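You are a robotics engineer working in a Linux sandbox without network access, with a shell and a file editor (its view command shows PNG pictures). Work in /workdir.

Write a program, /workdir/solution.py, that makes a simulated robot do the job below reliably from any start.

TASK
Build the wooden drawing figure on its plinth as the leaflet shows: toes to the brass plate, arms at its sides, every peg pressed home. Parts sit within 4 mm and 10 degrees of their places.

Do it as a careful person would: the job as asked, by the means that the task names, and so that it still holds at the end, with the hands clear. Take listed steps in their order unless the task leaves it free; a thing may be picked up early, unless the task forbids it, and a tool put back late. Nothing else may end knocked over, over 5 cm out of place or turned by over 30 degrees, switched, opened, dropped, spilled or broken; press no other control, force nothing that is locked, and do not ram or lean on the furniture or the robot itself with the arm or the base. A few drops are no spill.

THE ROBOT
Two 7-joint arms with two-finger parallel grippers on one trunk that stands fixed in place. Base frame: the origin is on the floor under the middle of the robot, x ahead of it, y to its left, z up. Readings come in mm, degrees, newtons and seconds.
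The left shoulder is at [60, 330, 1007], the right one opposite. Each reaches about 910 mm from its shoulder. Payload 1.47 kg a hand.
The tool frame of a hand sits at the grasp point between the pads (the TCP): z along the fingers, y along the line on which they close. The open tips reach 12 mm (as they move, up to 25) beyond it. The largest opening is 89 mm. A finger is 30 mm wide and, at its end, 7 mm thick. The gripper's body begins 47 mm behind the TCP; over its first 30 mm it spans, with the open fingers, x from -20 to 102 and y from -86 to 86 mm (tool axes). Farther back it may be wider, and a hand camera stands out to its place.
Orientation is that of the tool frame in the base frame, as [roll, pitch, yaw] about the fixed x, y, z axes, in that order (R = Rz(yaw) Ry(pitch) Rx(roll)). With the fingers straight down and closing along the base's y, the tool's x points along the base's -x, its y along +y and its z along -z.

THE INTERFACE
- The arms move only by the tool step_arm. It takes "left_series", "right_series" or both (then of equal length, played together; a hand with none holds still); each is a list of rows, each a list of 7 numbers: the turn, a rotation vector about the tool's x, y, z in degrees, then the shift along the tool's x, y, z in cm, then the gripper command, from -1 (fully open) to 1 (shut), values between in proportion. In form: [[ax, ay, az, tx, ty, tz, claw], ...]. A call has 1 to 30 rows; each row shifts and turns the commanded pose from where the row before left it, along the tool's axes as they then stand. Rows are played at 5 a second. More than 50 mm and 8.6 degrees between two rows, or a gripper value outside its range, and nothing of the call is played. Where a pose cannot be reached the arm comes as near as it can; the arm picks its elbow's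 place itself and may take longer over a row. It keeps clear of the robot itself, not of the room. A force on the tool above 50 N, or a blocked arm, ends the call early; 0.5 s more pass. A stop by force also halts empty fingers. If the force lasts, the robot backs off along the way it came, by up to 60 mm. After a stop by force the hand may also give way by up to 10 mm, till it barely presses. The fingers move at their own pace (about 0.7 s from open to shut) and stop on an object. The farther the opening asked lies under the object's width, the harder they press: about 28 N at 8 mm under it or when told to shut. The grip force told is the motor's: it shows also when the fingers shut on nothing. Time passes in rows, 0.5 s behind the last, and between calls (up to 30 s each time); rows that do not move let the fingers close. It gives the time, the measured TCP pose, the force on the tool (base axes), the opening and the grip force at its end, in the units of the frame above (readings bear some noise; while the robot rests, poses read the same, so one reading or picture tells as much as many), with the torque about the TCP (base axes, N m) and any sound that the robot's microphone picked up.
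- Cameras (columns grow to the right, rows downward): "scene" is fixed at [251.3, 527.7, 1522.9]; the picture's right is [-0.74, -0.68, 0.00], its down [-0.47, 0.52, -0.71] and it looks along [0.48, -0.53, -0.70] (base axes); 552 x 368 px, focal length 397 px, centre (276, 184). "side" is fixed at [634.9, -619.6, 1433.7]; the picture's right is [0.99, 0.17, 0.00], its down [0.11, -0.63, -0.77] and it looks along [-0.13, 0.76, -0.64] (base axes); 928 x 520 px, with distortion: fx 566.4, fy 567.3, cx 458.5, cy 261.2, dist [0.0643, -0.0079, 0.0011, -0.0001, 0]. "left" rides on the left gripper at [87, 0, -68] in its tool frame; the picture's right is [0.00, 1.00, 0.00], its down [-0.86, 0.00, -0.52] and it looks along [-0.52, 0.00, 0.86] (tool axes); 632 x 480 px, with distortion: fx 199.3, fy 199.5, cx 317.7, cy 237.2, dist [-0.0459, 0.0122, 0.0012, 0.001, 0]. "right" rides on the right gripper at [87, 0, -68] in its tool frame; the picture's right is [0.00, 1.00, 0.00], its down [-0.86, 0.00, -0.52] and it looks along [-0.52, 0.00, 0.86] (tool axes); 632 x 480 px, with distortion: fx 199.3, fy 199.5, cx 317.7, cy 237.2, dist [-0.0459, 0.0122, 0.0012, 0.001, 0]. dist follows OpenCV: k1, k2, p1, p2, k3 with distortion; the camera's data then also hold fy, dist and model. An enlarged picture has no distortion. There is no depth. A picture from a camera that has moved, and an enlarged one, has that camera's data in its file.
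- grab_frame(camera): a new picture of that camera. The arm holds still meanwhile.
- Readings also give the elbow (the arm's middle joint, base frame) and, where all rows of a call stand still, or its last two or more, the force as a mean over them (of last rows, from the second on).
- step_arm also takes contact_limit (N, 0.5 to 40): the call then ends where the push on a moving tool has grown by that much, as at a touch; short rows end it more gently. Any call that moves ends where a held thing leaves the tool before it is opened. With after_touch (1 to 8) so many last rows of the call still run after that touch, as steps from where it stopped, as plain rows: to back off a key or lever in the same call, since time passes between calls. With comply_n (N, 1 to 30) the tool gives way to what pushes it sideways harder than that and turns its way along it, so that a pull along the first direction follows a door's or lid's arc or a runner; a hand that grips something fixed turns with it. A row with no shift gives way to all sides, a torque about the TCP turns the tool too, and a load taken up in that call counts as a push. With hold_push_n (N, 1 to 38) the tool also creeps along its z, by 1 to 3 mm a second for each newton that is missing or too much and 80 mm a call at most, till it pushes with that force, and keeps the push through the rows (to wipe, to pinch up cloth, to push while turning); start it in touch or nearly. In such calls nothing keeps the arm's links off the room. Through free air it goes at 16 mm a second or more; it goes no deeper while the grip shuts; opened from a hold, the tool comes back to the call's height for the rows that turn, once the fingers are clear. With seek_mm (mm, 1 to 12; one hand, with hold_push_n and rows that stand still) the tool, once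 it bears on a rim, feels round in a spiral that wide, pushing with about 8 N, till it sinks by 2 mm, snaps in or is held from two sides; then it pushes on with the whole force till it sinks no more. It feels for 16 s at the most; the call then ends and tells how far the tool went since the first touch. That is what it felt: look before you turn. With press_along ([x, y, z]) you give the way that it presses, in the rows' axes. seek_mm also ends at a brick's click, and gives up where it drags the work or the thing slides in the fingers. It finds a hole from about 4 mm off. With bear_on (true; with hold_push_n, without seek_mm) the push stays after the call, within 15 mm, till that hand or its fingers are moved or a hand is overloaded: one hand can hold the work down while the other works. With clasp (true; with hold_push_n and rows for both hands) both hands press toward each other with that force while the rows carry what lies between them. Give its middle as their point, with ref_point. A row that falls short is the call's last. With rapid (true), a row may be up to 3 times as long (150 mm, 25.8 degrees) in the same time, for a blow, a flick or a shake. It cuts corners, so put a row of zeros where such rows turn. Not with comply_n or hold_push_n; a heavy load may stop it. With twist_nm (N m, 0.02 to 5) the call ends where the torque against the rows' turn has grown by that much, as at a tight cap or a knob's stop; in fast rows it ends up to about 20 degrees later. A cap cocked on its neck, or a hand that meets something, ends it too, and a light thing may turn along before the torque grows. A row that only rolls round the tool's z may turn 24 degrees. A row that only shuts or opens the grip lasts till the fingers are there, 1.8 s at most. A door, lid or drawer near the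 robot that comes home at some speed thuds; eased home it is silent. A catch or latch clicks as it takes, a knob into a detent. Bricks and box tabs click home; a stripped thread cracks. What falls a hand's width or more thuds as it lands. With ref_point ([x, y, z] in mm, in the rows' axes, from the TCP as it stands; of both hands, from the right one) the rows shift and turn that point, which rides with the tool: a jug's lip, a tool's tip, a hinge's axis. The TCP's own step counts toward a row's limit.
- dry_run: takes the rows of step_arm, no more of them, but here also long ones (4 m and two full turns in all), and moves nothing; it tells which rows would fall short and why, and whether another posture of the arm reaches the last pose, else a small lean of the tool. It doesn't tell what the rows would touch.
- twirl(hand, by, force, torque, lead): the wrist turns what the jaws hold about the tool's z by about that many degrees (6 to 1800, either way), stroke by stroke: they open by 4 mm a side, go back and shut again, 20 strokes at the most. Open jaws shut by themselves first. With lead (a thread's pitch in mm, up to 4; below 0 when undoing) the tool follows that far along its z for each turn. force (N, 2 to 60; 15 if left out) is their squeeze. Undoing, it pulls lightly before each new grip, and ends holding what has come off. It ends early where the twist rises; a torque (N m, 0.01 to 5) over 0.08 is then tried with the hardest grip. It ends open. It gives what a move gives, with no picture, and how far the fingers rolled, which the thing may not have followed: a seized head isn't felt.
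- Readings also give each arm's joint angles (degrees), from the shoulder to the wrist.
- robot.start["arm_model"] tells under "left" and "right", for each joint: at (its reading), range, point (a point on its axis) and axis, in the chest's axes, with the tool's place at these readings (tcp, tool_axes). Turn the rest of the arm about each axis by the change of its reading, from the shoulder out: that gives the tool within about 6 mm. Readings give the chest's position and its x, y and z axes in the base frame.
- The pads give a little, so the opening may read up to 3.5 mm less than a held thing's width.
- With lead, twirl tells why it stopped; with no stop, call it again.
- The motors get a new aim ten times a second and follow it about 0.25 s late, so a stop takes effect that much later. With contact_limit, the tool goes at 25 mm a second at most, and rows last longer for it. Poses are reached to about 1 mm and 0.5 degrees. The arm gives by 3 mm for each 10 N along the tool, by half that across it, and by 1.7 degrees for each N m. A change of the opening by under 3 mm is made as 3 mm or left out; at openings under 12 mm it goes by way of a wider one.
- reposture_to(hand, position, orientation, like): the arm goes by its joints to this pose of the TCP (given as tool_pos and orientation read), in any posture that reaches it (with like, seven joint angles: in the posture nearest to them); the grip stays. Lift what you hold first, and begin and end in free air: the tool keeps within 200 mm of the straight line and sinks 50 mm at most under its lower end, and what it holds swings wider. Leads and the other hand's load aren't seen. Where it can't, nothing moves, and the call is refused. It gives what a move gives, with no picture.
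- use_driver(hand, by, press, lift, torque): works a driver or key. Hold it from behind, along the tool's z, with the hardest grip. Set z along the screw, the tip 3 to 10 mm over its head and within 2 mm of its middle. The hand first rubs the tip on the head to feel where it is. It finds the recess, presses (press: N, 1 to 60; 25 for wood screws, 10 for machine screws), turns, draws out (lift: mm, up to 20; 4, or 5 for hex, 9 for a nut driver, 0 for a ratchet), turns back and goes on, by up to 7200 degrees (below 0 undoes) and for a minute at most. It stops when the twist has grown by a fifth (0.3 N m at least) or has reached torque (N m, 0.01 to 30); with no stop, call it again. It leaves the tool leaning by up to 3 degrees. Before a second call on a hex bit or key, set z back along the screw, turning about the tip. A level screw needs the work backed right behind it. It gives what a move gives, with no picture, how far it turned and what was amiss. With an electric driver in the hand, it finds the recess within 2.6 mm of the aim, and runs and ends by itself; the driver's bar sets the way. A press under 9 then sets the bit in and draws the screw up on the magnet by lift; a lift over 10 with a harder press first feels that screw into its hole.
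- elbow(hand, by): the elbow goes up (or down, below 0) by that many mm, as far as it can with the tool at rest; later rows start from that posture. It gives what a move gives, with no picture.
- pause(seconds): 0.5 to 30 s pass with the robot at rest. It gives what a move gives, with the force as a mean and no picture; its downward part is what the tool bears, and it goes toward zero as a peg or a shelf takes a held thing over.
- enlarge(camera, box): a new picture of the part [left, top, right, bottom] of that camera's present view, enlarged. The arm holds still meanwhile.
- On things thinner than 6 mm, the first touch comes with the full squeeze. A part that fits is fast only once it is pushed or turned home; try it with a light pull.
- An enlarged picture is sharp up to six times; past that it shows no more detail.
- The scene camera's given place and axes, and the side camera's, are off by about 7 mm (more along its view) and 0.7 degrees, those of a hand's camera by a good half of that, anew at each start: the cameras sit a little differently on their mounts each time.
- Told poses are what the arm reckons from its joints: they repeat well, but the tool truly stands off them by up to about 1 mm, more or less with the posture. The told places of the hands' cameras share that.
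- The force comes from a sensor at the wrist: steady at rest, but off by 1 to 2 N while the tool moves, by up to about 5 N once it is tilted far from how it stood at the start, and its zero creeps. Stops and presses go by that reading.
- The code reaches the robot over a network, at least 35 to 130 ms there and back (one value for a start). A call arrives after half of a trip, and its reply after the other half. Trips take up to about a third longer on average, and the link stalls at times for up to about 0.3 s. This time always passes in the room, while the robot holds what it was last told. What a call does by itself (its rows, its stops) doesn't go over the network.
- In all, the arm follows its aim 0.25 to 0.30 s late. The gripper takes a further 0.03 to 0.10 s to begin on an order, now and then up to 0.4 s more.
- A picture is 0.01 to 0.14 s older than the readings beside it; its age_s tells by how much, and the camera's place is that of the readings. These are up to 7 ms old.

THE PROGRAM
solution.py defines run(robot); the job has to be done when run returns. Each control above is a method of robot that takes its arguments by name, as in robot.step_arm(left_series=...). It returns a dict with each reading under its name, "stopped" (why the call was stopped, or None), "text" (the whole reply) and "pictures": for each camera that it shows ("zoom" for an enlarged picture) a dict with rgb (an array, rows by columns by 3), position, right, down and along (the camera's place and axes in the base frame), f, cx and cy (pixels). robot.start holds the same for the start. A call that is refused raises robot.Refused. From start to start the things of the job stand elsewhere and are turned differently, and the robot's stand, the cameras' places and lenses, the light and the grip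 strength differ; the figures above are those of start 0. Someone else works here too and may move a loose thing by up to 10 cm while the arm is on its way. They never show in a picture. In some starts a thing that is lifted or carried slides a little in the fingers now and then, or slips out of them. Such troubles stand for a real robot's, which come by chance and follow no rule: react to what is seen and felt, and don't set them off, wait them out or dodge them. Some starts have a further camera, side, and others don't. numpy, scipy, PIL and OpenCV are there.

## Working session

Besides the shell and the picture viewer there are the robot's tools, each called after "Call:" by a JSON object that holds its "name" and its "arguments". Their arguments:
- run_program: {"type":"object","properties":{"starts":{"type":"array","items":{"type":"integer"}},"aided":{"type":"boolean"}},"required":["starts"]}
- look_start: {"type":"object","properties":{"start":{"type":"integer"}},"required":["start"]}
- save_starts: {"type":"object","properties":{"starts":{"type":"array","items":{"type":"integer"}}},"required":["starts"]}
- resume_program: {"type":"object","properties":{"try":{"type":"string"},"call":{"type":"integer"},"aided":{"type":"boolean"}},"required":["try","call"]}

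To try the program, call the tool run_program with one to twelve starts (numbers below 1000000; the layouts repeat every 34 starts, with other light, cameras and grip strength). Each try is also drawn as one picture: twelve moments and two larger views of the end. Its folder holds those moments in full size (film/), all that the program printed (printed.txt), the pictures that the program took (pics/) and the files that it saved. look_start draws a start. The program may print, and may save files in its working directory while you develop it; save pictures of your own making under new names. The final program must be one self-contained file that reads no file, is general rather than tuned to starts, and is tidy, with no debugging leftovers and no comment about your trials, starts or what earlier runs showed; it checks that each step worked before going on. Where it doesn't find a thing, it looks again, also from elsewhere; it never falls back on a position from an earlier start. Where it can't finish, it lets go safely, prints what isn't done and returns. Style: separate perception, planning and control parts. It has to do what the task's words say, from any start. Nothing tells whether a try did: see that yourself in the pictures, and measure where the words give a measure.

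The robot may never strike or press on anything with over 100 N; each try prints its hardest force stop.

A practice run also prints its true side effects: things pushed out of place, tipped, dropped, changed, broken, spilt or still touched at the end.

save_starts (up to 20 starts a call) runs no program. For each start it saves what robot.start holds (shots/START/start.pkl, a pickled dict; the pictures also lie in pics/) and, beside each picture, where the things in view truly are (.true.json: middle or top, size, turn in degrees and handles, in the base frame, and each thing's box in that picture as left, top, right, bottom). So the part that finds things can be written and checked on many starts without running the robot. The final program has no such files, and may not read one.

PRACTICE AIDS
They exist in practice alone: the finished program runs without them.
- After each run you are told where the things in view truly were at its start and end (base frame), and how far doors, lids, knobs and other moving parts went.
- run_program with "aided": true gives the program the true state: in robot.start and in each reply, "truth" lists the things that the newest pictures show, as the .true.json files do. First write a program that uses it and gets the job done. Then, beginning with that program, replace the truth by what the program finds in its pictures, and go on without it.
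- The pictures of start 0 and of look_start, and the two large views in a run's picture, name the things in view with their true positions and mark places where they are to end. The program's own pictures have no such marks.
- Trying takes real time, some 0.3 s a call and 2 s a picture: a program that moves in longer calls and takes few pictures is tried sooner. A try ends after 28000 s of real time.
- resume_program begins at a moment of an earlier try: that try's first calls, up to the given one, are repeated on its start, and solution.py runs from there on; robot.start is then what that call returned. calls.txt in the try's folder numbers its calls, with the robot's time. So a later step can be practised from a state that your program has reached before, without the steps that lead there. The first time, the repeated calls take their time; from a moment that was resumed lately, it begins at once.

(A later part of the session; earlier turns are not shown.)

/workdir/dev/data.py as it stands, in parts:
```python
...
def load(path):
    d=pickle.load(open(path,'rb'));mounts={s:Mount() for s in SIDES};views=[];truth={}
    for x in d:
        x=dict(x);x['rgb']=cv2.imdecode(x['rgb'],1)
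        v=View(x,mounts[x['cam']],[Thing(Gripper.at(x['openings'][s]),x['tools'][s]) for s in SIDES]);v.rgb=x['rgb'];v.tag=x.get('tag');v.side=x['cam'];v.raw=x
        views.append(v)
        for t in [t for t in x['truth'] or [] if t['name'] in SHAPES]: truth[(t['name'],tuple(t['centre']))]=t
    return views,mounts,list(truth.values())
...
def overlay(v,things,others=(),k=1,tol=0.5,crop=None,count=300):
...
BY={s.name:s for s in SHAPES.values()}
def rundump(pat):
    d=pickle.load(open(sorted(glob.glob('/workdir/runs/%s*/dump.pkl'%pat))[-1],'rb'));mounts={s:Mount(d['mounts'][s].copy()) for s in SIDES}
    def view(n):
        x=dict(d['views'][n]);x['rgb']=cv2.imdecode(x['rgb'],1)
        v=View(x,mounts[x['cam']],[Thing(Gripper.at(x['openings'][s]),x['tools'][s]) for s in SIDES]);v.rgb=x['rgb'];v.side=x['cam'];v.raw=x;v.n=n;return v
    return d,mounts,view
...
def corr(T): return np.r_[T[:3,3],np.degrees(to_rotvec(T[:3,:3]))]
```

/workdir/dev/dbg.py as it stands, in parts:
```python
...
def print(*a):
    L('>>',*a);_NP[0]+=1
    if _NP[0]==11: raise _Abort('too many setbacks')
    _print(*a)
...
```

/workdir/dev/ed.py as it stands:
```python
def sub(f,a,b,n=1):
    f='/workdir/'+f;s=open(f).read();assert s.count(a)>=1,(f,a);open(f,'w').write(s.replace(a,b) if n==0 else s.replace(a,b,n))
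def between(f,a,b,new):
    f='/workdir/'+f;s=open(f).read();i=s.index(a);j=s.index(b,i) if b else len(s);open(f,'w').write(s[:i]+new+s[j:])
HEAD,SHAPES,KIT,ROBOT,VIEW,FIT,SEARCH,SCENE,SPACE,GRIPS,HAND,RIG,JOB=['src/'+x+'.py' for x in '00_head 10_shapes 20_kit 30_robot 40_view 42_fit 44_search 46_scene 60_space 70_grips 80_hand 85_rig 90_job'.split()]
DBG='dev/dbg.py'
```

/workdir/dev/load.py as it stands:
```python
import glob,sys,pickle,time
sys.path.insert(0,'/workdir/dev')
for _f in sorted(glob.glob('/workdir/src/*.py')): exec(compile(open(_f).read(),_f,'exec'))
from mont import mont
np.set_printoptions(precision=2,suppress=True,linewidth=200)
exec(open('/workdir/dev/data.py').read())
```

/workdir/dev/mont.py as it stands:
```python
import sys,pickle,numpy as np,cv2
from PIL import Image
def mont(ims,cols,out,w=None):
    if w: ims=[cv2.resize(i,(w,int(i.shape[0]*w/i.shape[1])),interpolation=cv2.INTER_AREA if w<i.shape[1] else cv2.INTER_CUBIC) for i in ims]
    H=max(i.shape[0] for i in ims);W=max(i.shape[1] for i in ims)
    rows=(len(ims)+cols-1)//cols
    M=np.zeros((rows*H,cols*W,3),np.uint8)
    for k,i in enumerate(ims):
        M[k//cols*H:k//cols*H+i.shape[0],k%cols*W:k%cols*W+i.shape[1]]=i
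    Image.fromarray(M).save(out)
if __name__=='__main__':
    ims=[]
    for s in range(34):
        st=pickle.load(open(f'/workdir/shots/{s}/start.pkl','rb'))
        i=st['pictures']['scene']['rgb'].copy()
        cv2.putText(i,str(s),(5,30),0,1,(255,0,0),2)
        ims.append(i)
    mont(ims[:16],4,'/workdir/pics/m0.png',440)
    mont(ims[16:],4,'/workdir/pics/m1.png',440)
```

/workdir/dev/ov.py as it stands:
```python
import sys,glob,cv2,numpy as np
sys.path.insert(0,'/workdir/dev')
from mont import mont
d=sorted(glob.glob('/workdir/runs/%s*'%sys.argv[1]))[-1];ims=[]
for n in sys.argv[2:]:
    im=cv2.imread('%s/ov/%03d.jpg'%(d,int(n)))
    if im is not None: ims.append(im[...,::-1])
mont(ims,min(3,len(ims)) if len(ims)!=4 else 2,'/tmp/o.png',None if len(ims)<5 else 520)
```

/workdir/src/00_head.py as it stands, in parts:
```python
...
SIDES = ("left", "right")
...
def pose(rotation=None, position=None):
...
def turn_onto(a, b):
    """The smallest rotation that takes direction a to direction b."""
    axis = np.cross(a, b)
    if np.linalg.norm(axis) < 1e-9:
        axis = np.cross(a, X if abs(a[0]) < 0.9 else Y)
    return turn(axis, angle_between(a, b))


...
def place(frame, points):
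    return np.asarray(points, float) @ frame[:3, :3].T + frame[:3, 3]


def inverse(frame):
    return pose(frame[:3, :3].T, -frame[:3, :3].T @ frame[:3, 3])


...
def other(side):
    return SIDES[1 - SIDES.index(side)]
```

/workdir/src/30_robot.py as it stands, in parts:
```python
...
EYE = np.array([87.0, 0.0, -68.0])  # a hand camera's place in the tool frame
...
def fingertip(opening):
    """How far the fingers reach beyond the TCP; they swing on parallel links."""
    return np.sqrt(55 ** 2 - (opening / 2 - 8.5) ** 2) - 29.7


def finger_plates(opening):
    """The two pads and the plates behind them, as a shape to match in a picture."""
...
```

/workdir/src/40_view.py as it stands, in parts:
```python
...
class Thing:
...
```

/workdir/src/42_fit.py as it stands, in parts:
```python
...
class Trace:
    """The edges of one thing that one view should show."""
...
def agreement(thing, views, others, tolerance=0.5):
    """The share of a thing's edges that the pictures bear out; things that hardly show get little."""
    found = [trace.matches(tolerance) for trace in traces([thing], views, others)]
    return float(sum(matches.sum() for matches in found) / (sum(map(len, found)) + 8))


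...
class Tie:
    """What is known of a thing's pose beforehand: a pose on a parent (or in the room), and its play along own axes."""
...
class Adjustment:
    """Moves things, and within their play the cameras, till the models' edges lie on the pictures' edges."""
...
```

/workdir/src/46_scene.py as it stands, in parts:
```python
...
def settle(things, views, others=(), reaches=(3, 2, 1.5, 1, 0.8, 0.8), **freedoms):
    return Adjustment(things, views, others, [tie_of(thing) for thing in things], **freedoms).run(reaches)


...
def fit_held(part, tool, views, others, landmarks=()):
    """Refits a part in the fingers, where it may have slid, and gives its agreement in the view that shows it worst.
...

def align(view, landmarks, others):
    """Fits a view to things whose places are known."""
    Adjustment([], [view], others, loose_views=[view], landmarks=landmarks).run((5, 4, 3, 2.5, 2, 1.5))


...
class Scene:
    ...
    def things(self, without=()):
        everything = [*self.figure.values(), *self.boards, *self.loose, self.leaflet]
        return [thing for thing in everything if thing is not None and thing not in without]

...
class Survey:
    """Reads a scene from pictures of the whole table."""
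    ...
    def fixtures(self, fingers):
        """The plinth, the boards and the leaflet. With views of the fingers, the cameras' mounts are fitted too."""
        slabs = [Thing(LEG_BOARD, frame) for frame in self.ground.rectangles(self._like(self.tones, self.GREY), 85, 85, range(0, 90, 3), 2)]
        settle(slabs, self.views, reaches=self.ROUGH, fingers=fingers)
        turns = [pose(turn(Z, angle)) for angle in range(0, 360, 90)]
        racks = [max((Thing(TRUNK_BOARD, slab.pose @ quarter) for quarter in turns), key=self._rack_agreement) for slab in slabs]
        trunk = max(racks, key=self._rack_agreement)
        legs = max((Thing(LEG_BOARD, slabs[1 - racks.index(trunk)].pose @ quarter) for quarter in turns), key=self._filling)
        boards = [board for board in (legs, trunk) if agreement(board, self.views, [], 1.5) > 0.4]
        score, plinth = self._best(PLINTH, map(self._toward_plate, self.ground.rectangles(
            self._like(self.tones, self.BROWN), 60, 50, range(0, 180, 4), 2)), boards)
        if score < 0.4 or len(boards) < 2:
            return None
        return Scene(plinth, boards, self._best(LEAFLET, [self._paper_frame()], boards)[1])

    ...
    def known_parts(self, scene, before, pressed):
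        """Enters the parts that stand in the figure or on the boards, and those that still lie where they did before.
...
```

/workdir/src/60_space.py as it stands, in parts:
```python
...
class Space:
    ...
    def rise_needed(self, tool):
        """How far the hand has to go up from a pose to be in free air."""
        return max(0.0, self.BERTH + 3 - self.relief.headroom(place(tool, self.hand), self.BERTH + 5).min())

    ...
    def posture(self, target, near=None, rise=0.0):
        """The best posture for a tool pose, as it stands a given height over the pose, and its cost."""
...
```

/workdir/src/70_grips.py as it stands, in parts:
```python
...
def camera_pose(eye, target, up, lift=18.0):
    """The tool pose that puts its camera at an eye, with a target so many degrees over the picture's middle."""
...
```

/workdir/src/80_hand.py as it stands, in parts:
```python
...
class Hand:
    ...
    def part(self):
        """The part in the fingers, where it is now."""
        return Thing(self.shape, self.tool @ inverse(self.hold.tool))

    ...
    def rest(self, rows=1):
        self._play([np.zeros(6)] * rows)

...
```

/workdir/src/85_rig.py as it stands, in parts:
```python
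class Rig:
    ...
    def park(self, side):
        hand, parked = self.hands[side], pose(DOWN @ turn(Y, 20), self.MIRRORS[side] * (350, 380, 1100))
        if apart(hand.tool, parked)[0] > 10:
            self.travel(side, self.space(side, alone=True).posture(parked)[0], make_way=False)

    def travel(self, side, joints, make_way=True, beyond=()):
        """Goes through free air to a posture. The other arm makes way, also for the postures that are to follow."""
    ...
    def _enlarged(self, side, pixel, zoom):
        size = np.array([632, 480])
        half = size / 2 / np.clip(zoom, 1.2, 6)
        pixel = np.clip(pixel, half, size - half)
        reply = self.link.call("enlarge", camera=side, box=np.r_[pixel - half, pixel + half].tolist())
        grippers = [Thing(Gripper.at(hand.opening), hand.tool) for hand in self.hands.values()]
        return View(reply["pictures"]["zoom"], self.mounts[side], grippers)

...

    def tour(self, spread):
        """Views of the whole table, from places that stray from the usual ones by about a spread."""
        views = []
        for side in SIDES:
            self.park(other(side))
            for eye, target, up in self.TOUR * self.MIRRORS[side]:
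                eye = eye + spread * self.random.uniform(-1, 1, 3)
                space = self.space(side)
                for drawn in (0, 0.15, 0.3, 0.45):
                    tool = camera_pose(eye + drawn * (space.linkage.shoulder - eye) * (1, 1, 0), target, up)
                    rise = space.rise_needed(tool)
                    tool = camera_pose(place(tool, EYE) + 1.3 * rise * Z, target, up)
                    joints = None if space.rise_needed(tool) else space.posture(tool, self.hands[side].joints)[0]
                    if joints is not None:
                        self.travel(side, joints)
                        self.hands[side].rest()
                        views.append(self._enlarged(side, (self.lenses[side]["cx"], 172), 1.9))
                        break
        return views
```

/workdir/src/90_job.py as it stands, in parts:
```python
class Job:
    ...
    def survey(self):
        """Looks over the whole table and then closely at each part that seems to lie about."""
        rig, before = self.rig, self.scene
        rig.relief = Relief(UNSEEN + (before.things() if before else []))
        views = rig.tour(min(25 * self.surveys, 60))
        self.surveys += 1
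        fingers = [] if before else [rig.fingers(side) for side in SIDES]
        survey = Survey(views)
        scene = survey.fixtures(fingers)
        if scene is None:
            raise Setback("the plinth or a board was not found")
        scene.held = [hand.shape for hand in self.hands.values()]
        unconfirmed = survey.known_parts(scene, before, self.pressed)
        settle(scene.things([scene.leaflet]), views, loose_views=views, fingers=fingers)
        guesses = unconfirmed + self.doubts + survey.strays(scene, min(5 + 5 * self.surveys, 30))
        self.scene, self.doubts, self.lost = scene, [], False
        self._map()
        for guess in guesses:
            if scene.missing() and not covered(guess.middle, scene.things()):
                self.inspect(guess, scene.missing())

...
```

View /tmp/o.png

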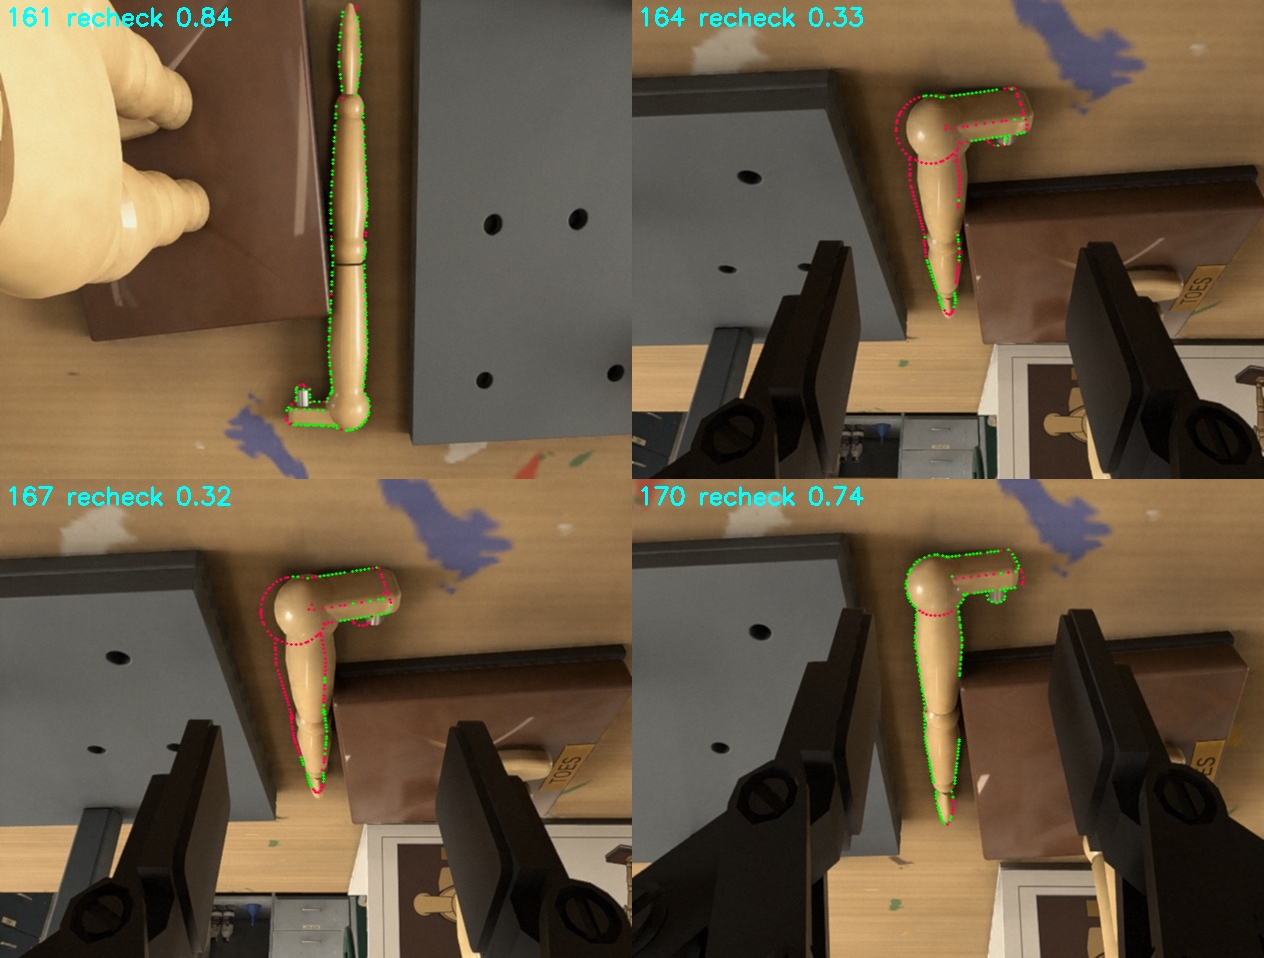

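```bash
cd /workdir; cat src/42_fit.py | sed -n 60,180p; grep -n "def finger_plates" -A14 src/*.py; cat > /tmp/a.py <<'EOF'
exec(open('/workdir/dev/load.py').read())
ims=[]
for run,ns in (('037_start15',(8,97)),('037_start21',(8,15))):
    d,mounts,view=rundump(run)
    print({k:corr(m.correction).round(2) for k,m in mounts.items()})
    for n in ns:
        v=view(n);s=v.side
        pl=Thing(finger_plates(v.raw['openings'][s]),v.raw['tools'][s]);v.grippers=[]
        print(n,s,v.raw['openings'][s]);ims.append(overlay(v,[pl]))
cv2.imwrite('/tmp/o.png',np.vstack([np.hstack(ims[:2]),np.hstack(ims[2:])])[...,::-1])
EOF
python3 /tmp/a.py
```

```text
        view, scale = self.view, self.view.scale(self.thing.middle)
        reach = max(reach * scale, 1.5)
        normals, offsets, clearness = self.search(reach)
        world = place(self.thing.pose, self.points)
        local = place(inverse(view.frame), world)
        slope = np.c_[normals, -np.sum(normals * local[:, :2], axis=1) / local[:, 2]] * view.f / local[:, 2:]
        pull = slope @ view.frame[:3, :3].T
        share = min(1, self.spacing / 3, 30 / len(self))  # neighbouring samples have much the same errors
        weights = share * clearness / (1 + (3 * offsets / reach) ** 2) / (0.4 ** 2 + (0.25 * scale) ** 2)
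        return (np.c_[pull, np.cross(world - self.thing.middle, pull)], -np.c_[slope, np.cross(local, slope)],
                offsets, weights)

    def matches(self, tolerance):
        """For each sample, from 0 to 1, how well the picture bears it out."""
        tolerance = np.hypot(tolerance * self.view.scale(self.thing.middle), 0.7)
        _, offsets, clearness = self.search(1.6 * tolerance)
        return clearness * np.exp(-0.5 * (offsets / tolerance) ** 4)


def traces(things, views, others, count=150):
    found = [Trace(thing, view, others, count) for thing in things for view in views
             if view.shows(thing.middle, -thing.shape.radius * view.scale(thing.middle))]
    return [trace for trace in found if len(trace) > 5]


def agreement(thing, views, others, tolerance=0.5):
    """The share of a thing's edges that the pictures bear out; things that hardly show get little."""
    found = [trace.matches(tolerance) for trace in traces([thing], views, others)]
    return float(sum(matches.sum() for matches in found) / (sum(map(len, found)) + 8))


@dataclass
class Tie:
    """What is known of a thing's pose beforehand: a pose on a parent (or in the room), and its play along own axes."""
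    thing: Thing
    expected: np.ndarray
    play: tuple  # three lengths and three angles
    parent: Thing = None
    axes: np.ndarray = field(default_factory=lambda: np.eye(3))  # those of the play, in the expected frame

    def equations(self):
        expected = self.expected if self.parent is None else self.parent.pose @ self.expected
        at = self.thing.pose[:3, 3]
        error = np.r_[expected[:3, 3] - at, to_rotvec(expected[:3, :3] @ self.thing.pose[:3, :3].T)]
        weigh = np.kron(np.eye(2), (expected[:3, :3] @ self.axes).T) / np.r_[self.play[:3], np.radians(self.play[3:])][:, None]
        blocks = [(self.thing, 1)] + ([] if self.parent is None else [(self.parent, -1)])
        return [(thing, sign * weigh @ carried(at - thing.middle)) for thing, sign in blocks], weigh @ error


@dataclass
class Rest:
    """A loose thing lies with its lowest point on the table or on a board."""
    thing: Thing

    def equations(self):
        corners = place(self.thing.pose, self.thing.shape.corners)
        lowest = corners[np.argmin(corners[:, 2])]
        level = TABLE + BOARD_TOP * (lowest[2] > TABLE + BOARD_TOP / 2)
        return [(self.thing, carried(lowest - self.thing.middle)[2:3] / 0.3)], np.array([level - lowest[2]]) / 0.3


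def carried(lever):
    """How a shift and a turn of a body move a frame at the end of a lever."""
    result = np.eye(6)
    result[:3, 3:] = np.cross(lever, np.eye(3))
    return result


class Adjustment:
    """Moves things, and within their play the cameras, till the models' edges lie on the pictures' edges."""

    ARM_PLAY = np.r_[[1.0] * 3, np.radians([0.12] * 3)]
    MOUNT_PLAY = np.r_[[3.0] * 3, np.radians([0.35] * 3)]

    def __init__(self, things, views, others=(), ties=(), loose_views=(), landmarks=(), fingers=()):
        """Landmarks are matched but stay put. With fingers, each with its own view, the cameras' mounts are fitted too."""
        self.shown, self.views, self.fingers = [*things, *landmarks], list(views), list(fingers)
        self.covers = self.shown + [thing for thing in others if thing not in self.shown]
        self.things = [*things, *(tie.thing for tie, _ in fingers)]
        self.ties = [*ties, *(tie for tie, _ in fingers)]
        self.cameras = [(view, self.ARM_PLAY) for view in loose_views] + [(view.mount, self.MOUNT_PLAY) for _, view in fingers]
        unknowns = self.things + [camera for camera, _ in self.cameras]
        self.columns = {unknown: slice(6 * n, 6 * n + 6) for n, unknown in enumerate(unknowns)}
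        self.size = 6 * len(unknowns)

    def run(self, reaches=(3, 2, 1.5, 1, 0.8, 0.8), count=150):
        for n, reach in enumerate(reaches):
            if n % 3 == 0:
                found = traces(self.shown, self.views, self.covers, count)
                found += [Trace(tie.thing, view, [], 300) for tie, view in self.fingers]
            self._step(found, reach)
        return self

    def _step(self, found, reach):
        self.matrix, self.vector = np.zeros((self.size, self.size)), np.zeros(self.size)
        for trace in found:
            by_thing, by_camera, offsets, weights = trace.equations(reach)
            root = np.sqrt(weights)[:, None]
            self._add([(trace.thing, by_thing * root), (trace.view, by_camera * root),
                       (trace.view.mount, by_camera * root)], offsets * root[:, 0])
        for tie in self.ties:
            self._add(*tie.equations())
        for camera, play in self.cameras:
            self._add([(camera, np.diag(1 / play))], -np.r_[camera.correction[:3, 3], to_rotvec(camera.correction[:3, :3])] / play)
        for thing in self.things:
            self._add([(thing, np.diag([1, 1, 1] + [thing.shape.radius] * 3) / 4)], np.zeros(6))
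        change = np.linalg.solve(self.matrix, self.vector)
        for thing in self.things:
            shift, spin = np.split(change[self.columns[thing]], 2)
            rotation = from_rotvec(spin) @ thing.pose[:3, :3]
            thing.pose = pose(rotation, thing.middle + shift - rotation @ thing.shape.middle)
        for camera, _ in self.cameras:
            shift, spin = np.split(change[self.columns[camera]], 2)
            camera.correction = camera.correction @ pose(from_rotvec(spin), shift)

    def _add(self, blocks, errors):
        blocks = [(self.columns[unknown], block) for unknown, block in blocks if unknown in self.columns]
        for rows, a in blocks:
            self.vector[rows] += a.T @ errors
            for columns, b in blocks:
                self.matrix[rows, columns] += a.T @ b
src/30_robot.py:12:def finger_plates(opening):
src/30_robot.py-13-    """The two pads and the plates behind them, as a shape to match in a picture."""
src/30_robot.py-14-    tip, pieces = fingertip(opening), []
src/30_robot.py-15-    for half_x, half_y, y, start, end in ((14.65, 1, 1.1, -38, -1.45), (16, 2.45, 4.55, -20, -0.2)):
src/30_robot.py-16-        levels = [(tip + z, rectangle(half_x - less, half_y)) for z, less in ((start, 0), (end - 2.2, 0), (end, 1.8))]
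src/30_robot.py-17-        pieces += [Piece(levels, (0, sign * (opening / 2 + y)), (False, True)) for sign in (1, -1)]
src/30_robot.py-18-    return Shape("fingers", pieces)
src/30_robot.py-19-
src/30_robot.py-20-
src/30_robot.py-21-class Gripper:
src/30_robot.py-22-    """The shape of a hand at one opening, in the tool frame."""
src/30_robot.py-23-
src/30_robot.py-24-    def __init__(self, opening):
src/30_robot.py-25-        pad, tip = opening / 2, fingertip(opening)
src/30_robot.py-26-        corner = [np.interp(opening, (0, 20, 40, 60, FULL_OPENING), values)
{'left': array([-2.2 ,  2.43, -2.91, -0.03, -0.24, -0.24]), 'right': array([ 0.43,  0.91, -3.88,  0.17,  0.01, -0.24])}
8 left 40.1
97 left 54.3
{'left': array([-3.11, -0.94, -1.02, -0.2 ,  0.03, -0.23]), 'right': array([ 1.39,  3.11, -4.49,  0.3 ,  0.05, -0.04])}
8 left 40.0
15 left 18.0
```

View /tmp/o.png

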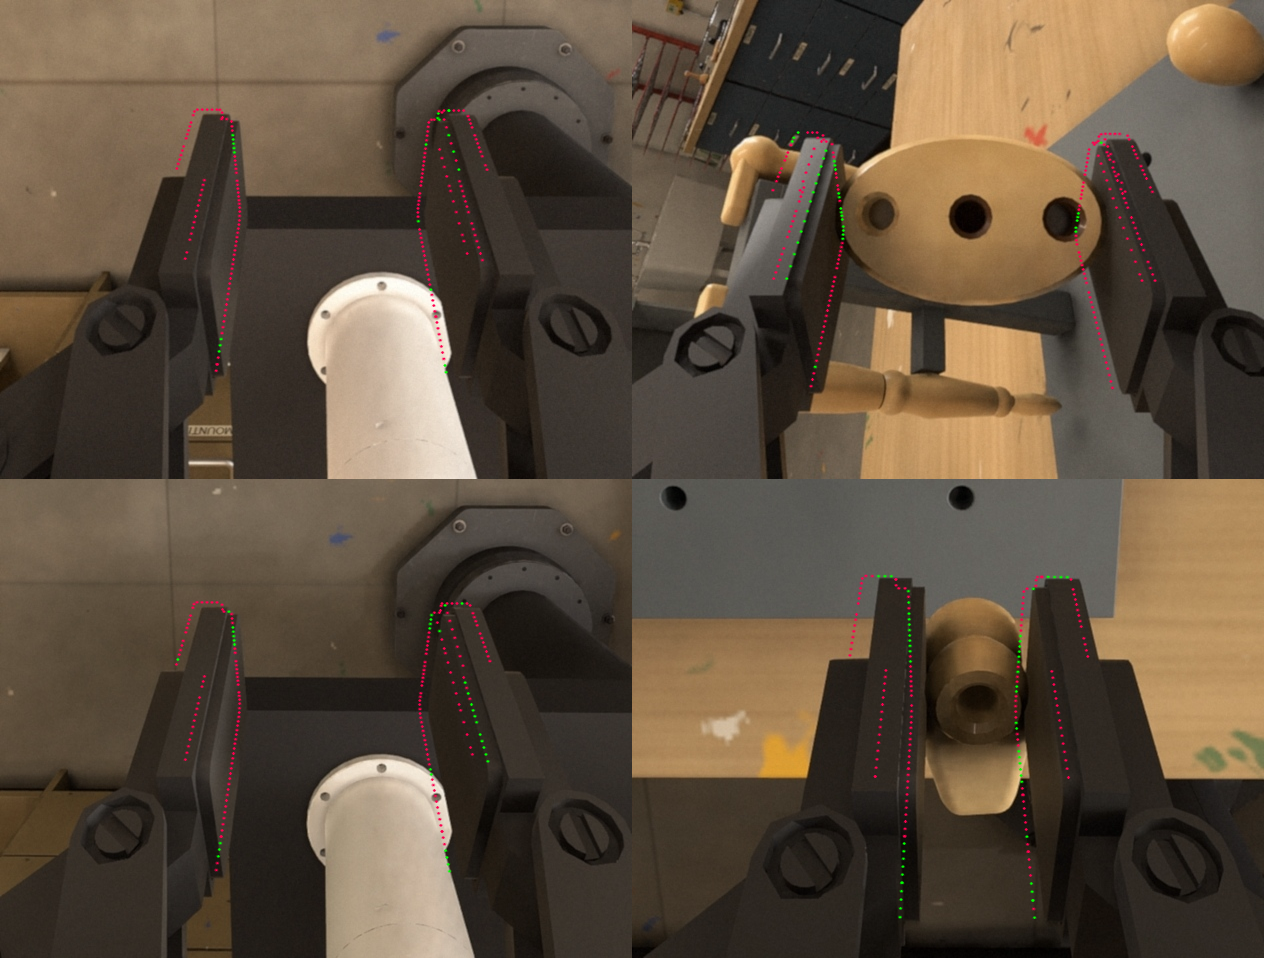

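```bash
cd /workdir; cat > /tmp/a.py <<'EOF'
exec(open('/workdir/dev/load.py').read())
ims=[]
for run in sorted(glob.glob('runs/03[17]_start*'))+glob.glob('runs/027*'):
    run=run[5:]
    d,mounts,view=rundump(run+'/../'+run)if 0 else rundump(run[:-1]+'['+run[-1]+']')
    out={s:[] for s in SIDES}
    for e in d['events']:
        if e[0]=='held' and len(e[5])==1:
            s=d['views'][e[5][0]]['cam'];H=inverse(e[4])@e[3];sh=BY[e[1]];p=place(H,sh.skin);o=d['views'][e[5][0]]['openings'][s]
            p=p[(abs(p[:,0])<15)&(p[:,2]<fingertip(o))]
            if len(p): out[s].append(round((p[:,1].max()+p[:,1].min())/2,1))
    print(run,{s:(round(float(np.median(v)),1),len(v)) for s,v in out.items() if v})
    for n in (8,9):
        v=view(n);s=v.side
        pl=Thing(finger_plates(v.raw['openings'][s]),v.raw['tools'][s]);v.grippers=[]
        ims.append(cv2.resize(overlay(v,[pl])[60:420,130:500],(316,308)))
while len(ims)%6: ims.append(ims[0]*0)
cv2.imwrite('/tmp/o.png',np.vstack([np.hstack(ims[i:i+6]) for i in range(0,len(ims),6)])[...,::-1])
EOF
python3 /tmp/a.py
```

```text
031_start15 {'left': (1.5, 1)}
031_start21 {'left': (1.5, 9), 'right': (0.9, 2)}
031_start26 {'left': (-0.3, 7), 'right': (0.5, 8)}
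031_start3 {'left': (-0.1, 9), 'right': (-0.7, 2)}
037_start15 {'left': (2.1, 11), 'right': (-0.3, 5)}
037_start21 {'left': (1.9, 12), 'right': (0.7, 4)}
037_start26 {'left': (0.1, 7), 'right': (1.4, 9)}
037_start3 {'left': (0.0, 9), 'right': (-0.5, 6)}
027_start14 {'left': (0.2, 2), 'right': (0.8, 7)}
```

View /tmp/o.png

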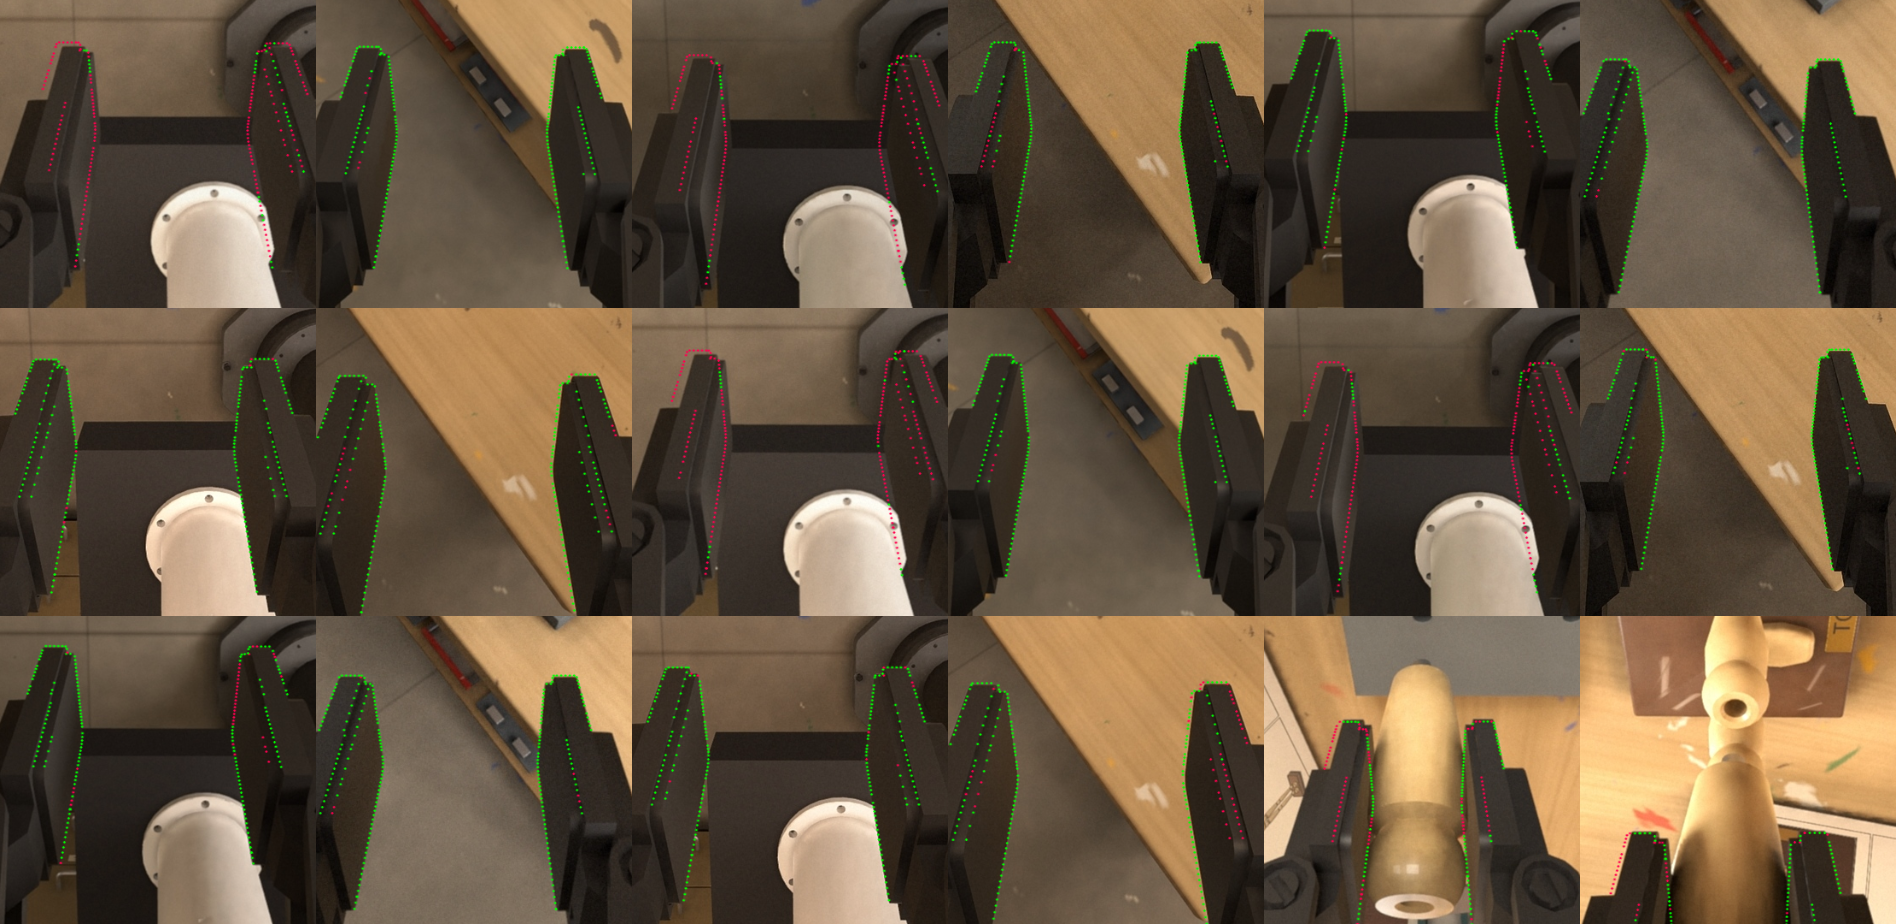

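```bash
cd /workdir; sed -n 1,59p src/42_fit.py; sed -n 1,104p src/40_view.py | grep -n "class Mount" -B3 -A50
```

```text
def outline(shape, eye, count, in_view=None):
    """Samples of the edges of a shape that show from an eye in its own frame: points, directions and their spacing."""
    rays = unit(eye - shape.points)
    a, b = np.sum(shape.face_a * rays, axis=1), np.sum(shape.face_b * rays, axis=1)
    rim = a * b < 0
    chosen = np.nonzero(rim | shape.creased & (np.minimum(a, b) > 0.2))[0]
    if in_view is not None:
        chosen = chosen[in_view(shape.points[chosen])]
    if len(chosen) < 6:
        return np.zeros((0, 3)), np.zeros((0, 3)), 1.0
    weights = shape.lengths[chosen] * np.linalg.norm(np.cross(shape.tangents[chosen], rays[chosen]), axis=1)
    total = np.cumsum(weights * np.where(rim[chosen] | shape.marked[chosen], 1, 0.6))
    count = int(min(count, total[-1] / 0.8 + 1))
    chosen = chosen[np.searchsorted(total, (np.arange(count) + 0.5) * total[-1] / count)]
    for n, hull in enumerate(shape.hulls):
        entry, leave = hull.span(shape.points[chosen], rays[chosen], 0.15)
        chosen = chosen[(shape.owners[chosen] == n) | (entry >= leave) | (leave < 0.6)]
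    round_rim = unit(np.cross(shape.face_a[chosen] + shape.face_b[chosen], rays[chosen]))
    return shape.points[chosen], np.where(shape.creased[chosen, None], shape.tangents[chosen], round_rim), total[-1] / count


class Trace:
    """The edges of one thing that one view should show."""

    def __init__(self, thing, view, others, count=150):
        self.thing, self.view = thing, view
        points, tangents, self.spacing = outline(thing.shape, place(inverse(thing.pose), view.eye), count,
                                                 lambda points: view.shows(place(thing.pose, points)))
        world = place(thing.pose, points)
        keep = ~hidden(world, view.eye, [cover for cover in others if cover is not thing], 0.3)
        if thing.shape.name != "fingers":
            keep[keep] = ~hidden(world[keep], view.eye, view.grippers, 1.0)
        self.points, self.tangents = points[keep], tangents[keep]

    def __len__(self):
        return len(self.points)

    def search(self, reach):
        """For each sample: its normal in the picture, and the offset and clearness of the best edge within reach (px)."""
        view, frame = self.view, self.thing.pose
        pixels = view.project(place(frame, self.points))
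        along = unit(view.project(place(frame, self.points + 0.1 * self.tangents)) - pixels)
        normals = along[:, ::-1] * [1, -1]
        step = max(0.5, reach / 24)
        offsets = np.arange(-int(reach / step) - 1, int(reach / step) + 2) * step
        line = pixels[:, None] + offsets[:, None] * normals[:, None]
        tensor = sum(sample(view.tensor, line + side * along[:, None]) for side in (-1.2, 0, 1.2)) / 3
        strength = edge_strength(tensor, normals[:, :1], normals[:, 1:])
        before, middle, after = strength[:, :-2], strength[:, 1:-1], strength[:, 2:]
        clearness = np.where((middle >= before) & (middle > after), middle ** 2 / (middle ** 2 + (2 * view.grain) ** 2), 0)
        best = np.argmax(clearness * middle ** 0.3 * np.exp(-(offsets[1:-1] / reach) ** 2), axis=1)
        before, middle, after, clearness = (v[np.arange(len(best)), best] for v in (before, middle, after, clearness))
        fraction = np.clip(0.5 * (before - after) / np.minimum(before - 2 * middle + after, -1e-9), -0.5, 0.5)
        return normals, offsets[best + 1] + step * fraction, clearness

    def equations(self, reach):
        """How the offsets change with the thing's and with the camera's pose; the offsets; their weights."""
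17-
18-
19-@dataclass(eq=False)
20:class Mount:
21-    """How a camera really sits on its hand, as a correction to the place that is told."""
22-    correction: np.ndarray = field(default_factory=lambda: np.eye(4))
23-
24-
25-class View:
26-    """An enlarged, undistorted picture from a hand camera, with the grippers as they stood when it was taken."""
27-
28-    def __init__(self, picture, mount, grippers):
29-        self.told = pose(np.stack([picture[axis] for axis in ("right", "down", "along")], 1), picture["position"])
30-        self.mount, self.grippers = mount, grippers
31-        self.correction = np.eye(4)  # for the error of the arm in this posture
32-        self.f, self.centre = float(picture["f"]), np.array([picture["cx"], picture["cy"]], float) - 0.5
33-        self.size = np.array(picture["rgb"].shape[1::-1])
34-        self.colours = tones(picture["rgb"])
35-        self.tensor = edge_tensor(self.colours)
36-        self.grain = float(np.sqrt(np.median(self.tensor[::4, ::4, 0] + self.tensor[::4, ::4, 2])))
37-
38-    @property
39-    def frame(self):
40-        return self.told @ self.mount.correction @ self.correction
41-
42-    @property
43-    def eye(self):
44-        return self.frame[:3, 3]
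45-
46-    def project(self, points):
47-        local = place(inverse(self.frame), points)
48-        return self.centre + self.f * local[..., :2] / np.maximum(local[..., 2:], 1)
49-
50-    def shows(self, points, border=4):
51-        pixels = self.project(points)
52-        return ((pixels > border) & (pixels < self.size - 1 - border)).all(-1)
53-
54-    def scale(self, point):
55-        """Pixels for each mm at a point."""
56-        return self.f / max(place(inverse(self.frame), point)[2], 1)
57-
58-
59-def tones(rgb):
60-    """Lightness and two kinds of hue, on a logarithmic scale, so that differences don't depend on the light."""
61-    red, green, blue = cv2.split(np.log(rgb.astype(np.float32) + 20))
62-    return cv2.merge([(red + green + blue) / 3, red - blue, 2 * green - red - blue])
63-
64-
65-def edge_tensor(colours, blur=0.9):
66-    """The products xx, xy and yy of the picture's slopes, summed over its channels."""
67-    smooth = cv2.GaussianBlur(colours, (0, 0), blur)
68-    dx, dy = (cv2.Sobel(smooth, cv2.CV_32F, *order, scale=1 / 8) for order in ((1, 0), (0, 1)))
69-    return cv2.merge([cv2.transform(a * b, np.float32([[1, 1, 0.3]])) for a, b in ((dx, dx), (dx, dy), (dy, dy))])
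70-
```

```bash
cd /workdir; cat > /tmp/e.py <<'EOF'
exec(open('/workdir/dev/ed.py').read())
sub(FIT,'''                found += [Trace(tie.thing, view, [], 300) for tie, view in self.fingers]
            self._step(found, reach)
        return self

    def _step(self, found, reach):
        self.matrix, self.vector = np.zeros((self.size, self.size)), np.zeros(self.size)
        for trace in found:
''','''                fingers = [Trace(tie.thing, view, [], 300) for tie, view in self.fingers]
            self._step([(trace, reach) for trace in found] + [(trace, min(reach, 1.5)) for trace in fingers])
        return self

    def _step(self, found):
        self.matrix, self.vector = np.zeros((self.size, self.size)), np.zeros(self.size)
        for trace, reach in found:
''')
sub(SCENE,'''def align(view, landmarks, others):''','''def fit_mount(tie, view):
    """Fits a camera's mount to a view of the hand's own fingers."""
    trials = []
    for shift in itertools.product(np.linspace(-5, 5, 5), repeat=2):
        tie.thing.pose, view.mount.correction = tie.expected, pose(None, (*shift, 0))
        Adjustment([], [], fingers=[(tie, view)]).run((1.5, 1.5, 1.5, 1, 0.8))
        trials.append((agreement(tie.thing, [view], [], 0.3), tie.thing.pose, view.mount.correction))
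    _, tie.thing.pose, view.mount.correction = max(trials, key=lambda trial: trial[0])


def align(view, landmarks, others):''')
sub(SCENE,'''        """The plinth, the boards and the leaflet. With views of the fingers, the cameras' mounts are fitted too."""
''','''        """The plinth, the boards and the leaflet. With views of the fingers, the cameras' mounts are refined too."""
''')
between(RIG,'    def tour(self, spread):',None,'''    def tour(self, side, spread):
        """A camera's views of the table, from places that stray from the usual ones by about a spread."""
        self.park(other(side))
        views, hand, space = [], self.hands[side], self.space(side)
        for eye, target, up in self.TOUR * self.MIRRORS[side]:
            eye = eye + spread * self.random.uniform(-1, 1, 3)
            for drawn in (0, 0.15, 0.3, 0.45):
                tool = camera_pose(eye + drawn * (space.linkage.shoulder - eye) * (1, 1, 0), target, up)
                tool = camera_pose(place(tool, EYE) + 1.3 * space.rise_needed(tool) * Z, target, up)
                joints = None if space.rise_needed(tool) else space.posture(tool, hand.joints)[0]
                if joints is not None:
                    self.travel(side, joints)
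                    hand.rest()
                    views.append(self._enlarged(side, (self.lenses[side]["cx"], 172), 1.9))
                    break
        return views
''')
sub(JOB,'''        views = rig.tour(min(25 * self.surveys, 60))
        self.surveys += 1
        fingers = [] if before else [rig.fingers(side) for side in SIDES]
        survey = Survey(views)
''','''        views, fingers = [], []
        for side in SIDES:
            views += rig.tour(side, min(25 * self.surveys, 60))
            if before is None:
                fingers.append(rig.fingers(side))
                fit_mount(*fingers[-1])
        self.surveys += 1
        survey = Survey(views)
''')
EOF
python3 /tmp/e.py; cat > /tmp/a.py <<'EOF'
exec(open('/workdir/dev/load.py').read())
import time
ims=[]
for run in sorted(glob.glob('runs/03[17]_start*')):
    run=run[5:]
    d,mounts,view=rundump(run[:-1]+'['+run[-1]+']')
    old={s:corr(m.correction) for s,m in mounts.items()}
    for m in mounts.values(): m.correction=np.eye(4)
    views=[view(n) for n in range(8)];fingers=[];t=time.time()
    for n in (8,9):
        v=view(n);s=v.side;tool=v.raw['tools'][s]
        tie=Tie(Thing(finger_plates(v.raw['openings'][s]),tool),tool,(0.3,0.3,3,0.1,0.1,0.1),axes=turn_onto(Z,20*Z-EYE))
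        fit_mount(tie,v);fingers.append((tie,v))
    t=time.time()-t;first={s:corr(m.correction) for s,m in mounts.items()}
    sv=Survey(views);sc=sv.fixtures(fingers);sv.known_parts(sc,None,{'plinth'});settle(sc.things([sc.leaflet]),views,loose_views=views,fingers=fingers)
    out={s:[] for s in SIDES}
    for e in d['events']:
        if e[0]=='held' and len(e[5])==1 and len(out[d['views'][e[5][0]]['cam']])<4:
            v=view(e[5][0]);s=v.side;sh=BY[e[1]];part=Thing(sh,e[2].copy());fit_held(part,e[4],[v],[]);H=inverse(e[4])@part.pose;p=place(H,sh.skin);o=v.raw['openings'][s]
            p=p[(abs(p[:,0])<15)&(p[:,2]<fingertip(o))]
            if len(p): out[s].append(round((p[:,1].max()+p[:,1].min())/2,1))
    print(run,'%.1fs'%t)
    for (tie,v) in fingers: s=v.side;print('  ',s,old[s].round(1),first[s].round(1),corr(mounts[s].correction).round(1),'agree %.2f'%agreement(tie.thing,[v],[],.3),[float(x) for x in out[s]])
EOF
python3 /tmp/a.py
```

```text
031_start15 0.5s
   left [-2.4  2.5 -3.1 -0.  -0.2 -0.3] [-4.1  2.  -1.9 -0.   0.  -0. ] [-3.9  2.1 -3.3 -0.  -0.2 -0.2] agree 0.61 [0.0]
   right [ 0.4  0.6 -3.9  0.2 -0.  -0.3] [ 0.3  0.5 -1.6  0.  -0.1 -0.2] [ 0.3  0.5 -4.   0.2  0.  -0.2] agree 0.83 []
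031_start21 0.6s
   left [-3.5 -1.  -1.1 -0.2  0.  -0.2] [-5.2 -0.6  0.2  0.   0.1 -0.1] [-5.3 -1.4 -1.4 -0.2  0.1 -0.2] agree 0.65 [-0.2, -0.6, -0.3, -0.6]
   right [ 1.2  3.4 -4.5  0.3  0.  -0. ] [ 1.5  3.1 -2.   0.  -0.1  0. ] [ 1.2  3.3 -4.7  0.3  0.1 -0. ] agree 0.74 [1.1, 0.5]
031_start26 0.6s
   left [-0.5  4.8 -5.3 -0.1  0.2 -0.3] [-0.4  5.2 -3.3 -0.1  0.2 -0.2] [-0.4  4.8 -5.3 -0.1  0.2 -0.3] agree 0.69 [-0.3, -1.2, -1.3, -0.1]
   right [ 5.5 -0.8  0.8  0.3 -0.3 -0. ] [ 4.9 -1.3  0.9  0.1 -0.1 -0. ] [ 5.5 -0.8  0.8  0.3 -0.3 -0. ] agree 0.80 [0.2, 1.7, 1.5, 0.4]
031_start3 0.8s
   left [ 1.1  0.6  0.7 -0.3  0.   0.1] [ 1.   1.2  0.4  0.   0.1 -0. ] [ 1.2  0.6  0.8 -0.3  0.   0. ] agree 0.79 [-0.8, -0.3, -0.3, -0.0]
   right [ 0.2 -1.5  9.4  0.   0.4  0.2] [-0.9 -2.6  3.   0.1  0.2 -0.2] [ 0.2 -1.6  9.3  0.   0.5  0.2] agree 0.83 [-1.2, -0.2]
037_start15 0.9s
   left [-2.2  2.4 -2.9 -0.  -0.2 -0.2] [-4.3  2.  -1.7 -0.  -0.  -0.1] [-4.1  1.8 -3.2 -0.  -0.2 -0.2] agree 0.64 [-0.2, -0.4, -0.2, -0.2]
   right [ 0.4  0.9 -3.9  0.2  0.  -0.2] [ 0.4  0.8 -1.5  0.  -0.1 -0.2] [ 0.4  0.8 -3.9  0.2 -0.  -0.2] agree 0.83 [-0.9, 0.1, -0.2, -0.3]
037_start21 0.9s
   left [-3.1 -0.9 -1.  -0.2  0.  -0.2] [-4.9 -1.   0.2  0.   0.1 -0. ] [-5.  -1.5 -1.3 -0.2  0.1 -0.2] agree 0.64 [-0.3, -0.6, 0.6, 0.0]
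   right [ 1.4  3.1 -4.5  0.3  0.  -0. ] [ 1.7  2.7 -2.1 -0.  -0.1  0. ] [ 1.3  3.  -4.6  0.3  0.1  0. ] agree 0.75 [1.6, 0.8, 0.4, 0.5]
037_start26 0.9s
   left [-0.2  4.9 -5.3 -0.1  0.2 -0.3] [-0.   5.  -3.3 -0.1  0.2 -0.1] [-0.1  4.8 -5.4 -0.1  0.2 -0.3] agree 0.69 [0.1, -0.6, 0.1, 0.2]
   right [ 5.4 -0.7  0.8  0.3 -0.3 -0. ] [ 4.9 -1.1  0.8  0.1 -0.1 -0.1] [ 5.5 -0.6  0.8  0.3 -0.3 -0. ] agree 0.80 [1.4, 1.9, 1.7, 0.2]
037_start3 0.8s
   left [ 1.1  0.6  0.7 -0.3  0.   0. ] [ 1.1  1.2  0.4  0.   0.1 -0. ] [ 1.1  0.7  0.8 -0.3  0.  -0. ] agree 0.77 [-0.3, -0.1, 0.1, 0.0]
   right [ 0.1 -1.8  9.4  0.   0.5  0.2] [ 2.  -3.   3.9  0.1 -0.1  0.3] [ 0.3 -1.9  9.3  0.   0.4  0.2] agree 0.83 [-0.8, -0.6, -0.1, -0.3]
```

```bash
cd /workdir; python3 dev/ov.py 037_start26 165 166 167 168 169 170; cat src/80_hand.py | sed -n '/def creep/,$p'
```

```text
    def creep(self, target, limit=4.0, step=4.0):
        """Goes slowly toward a pose, allowing for the way the arm now stands off its aim, and stops at a touch."""
        offset = np.clip(self.aim[:3, 3] - self.tool[:3, 3], -1.5, 1.5)
        return self.glide(shifted(target, offset), step, contact_limit=limit)

    def press(self, at, unloaded, limit, deepest):
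        """Pushes straight down on a point, harder and harder till a snap is heard. Gives the force that it came to.

        The arm gives under the load, so its aim is set ahead by that much and the tool stays over the point."""
        path, snaps, lever = self.tool, self.link.snaps, at - self.tool[:3, 3]
        for _ in range(24):
            force = self.force - unloaded
            if self.link.snaps > snaps or force[2] > limit or self.tool[2, 3] < deepest:
                break
            touching = force[2] > 1.2
            path[:3, 3] = np.r_[path[:2, 3] + 0.15 * force[:2] * touching, self.tool[2, 3] - 1.6 * (not touching)]
            shift, spin = self.linkage.give(self.joints, (force[2] + 3) * touching * Z, self.tool[:3, 3] + lever)
            if self.glide(pose(from_rotvec(-spin) @ path[:3, :3], path[:3, 3] - shift)):
                break
        path[2, 3] = self.tool[2, 3]
        self.glide(path, 4)
        return force[2]

    def swing(self, joints):
        """Goes to a posture on a straight line in joint space, and tells whether the arm kept to that line.

        The stages are short, so that the robot has no cause to choose another way."""
        start = self.joints
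        count = int(np.abs((joints - start) / self.STAGE).max()) + 1
        for stage in np.linspace(start, joints, count + 1)[1:]:
            try:
                self._reposture(stage)
            except self.link.robot.Refused:
                self.move(self.linkage.tool(stage))
            if np.linalg.norm(self.linkage.balls(self.joints) - self.linkage.balls(stage), axis=1).max() > 30:
                return False
        return True

    def _reposture(self, joints):
        target = self.linkage.tool(joints)
        r = target[:3, :3]
        pitch = np.arctan2(-r[2, 0], np.hypot(r[0, 0], r[1, 0]))
        angles = np.degrees([np.arctan2(r[2, 1], r[2, 2]), pitch, np.arctan2(r[1, 0], r[0, 0])])
        stopped = self.link.call("reposture_to", hand=self.side, position=target[:3, 3].tolist(),
                                 orientation=angles.tolist(), like=joints.tolist())["stopped"]
        self.aim = target
        if stopped or apart(self.tool, target)[0] > 5:
            self.rest(2)
            self.aim = self.tool
            raise Setback(f"the {self.side} arm was held up: {stopped}")
```

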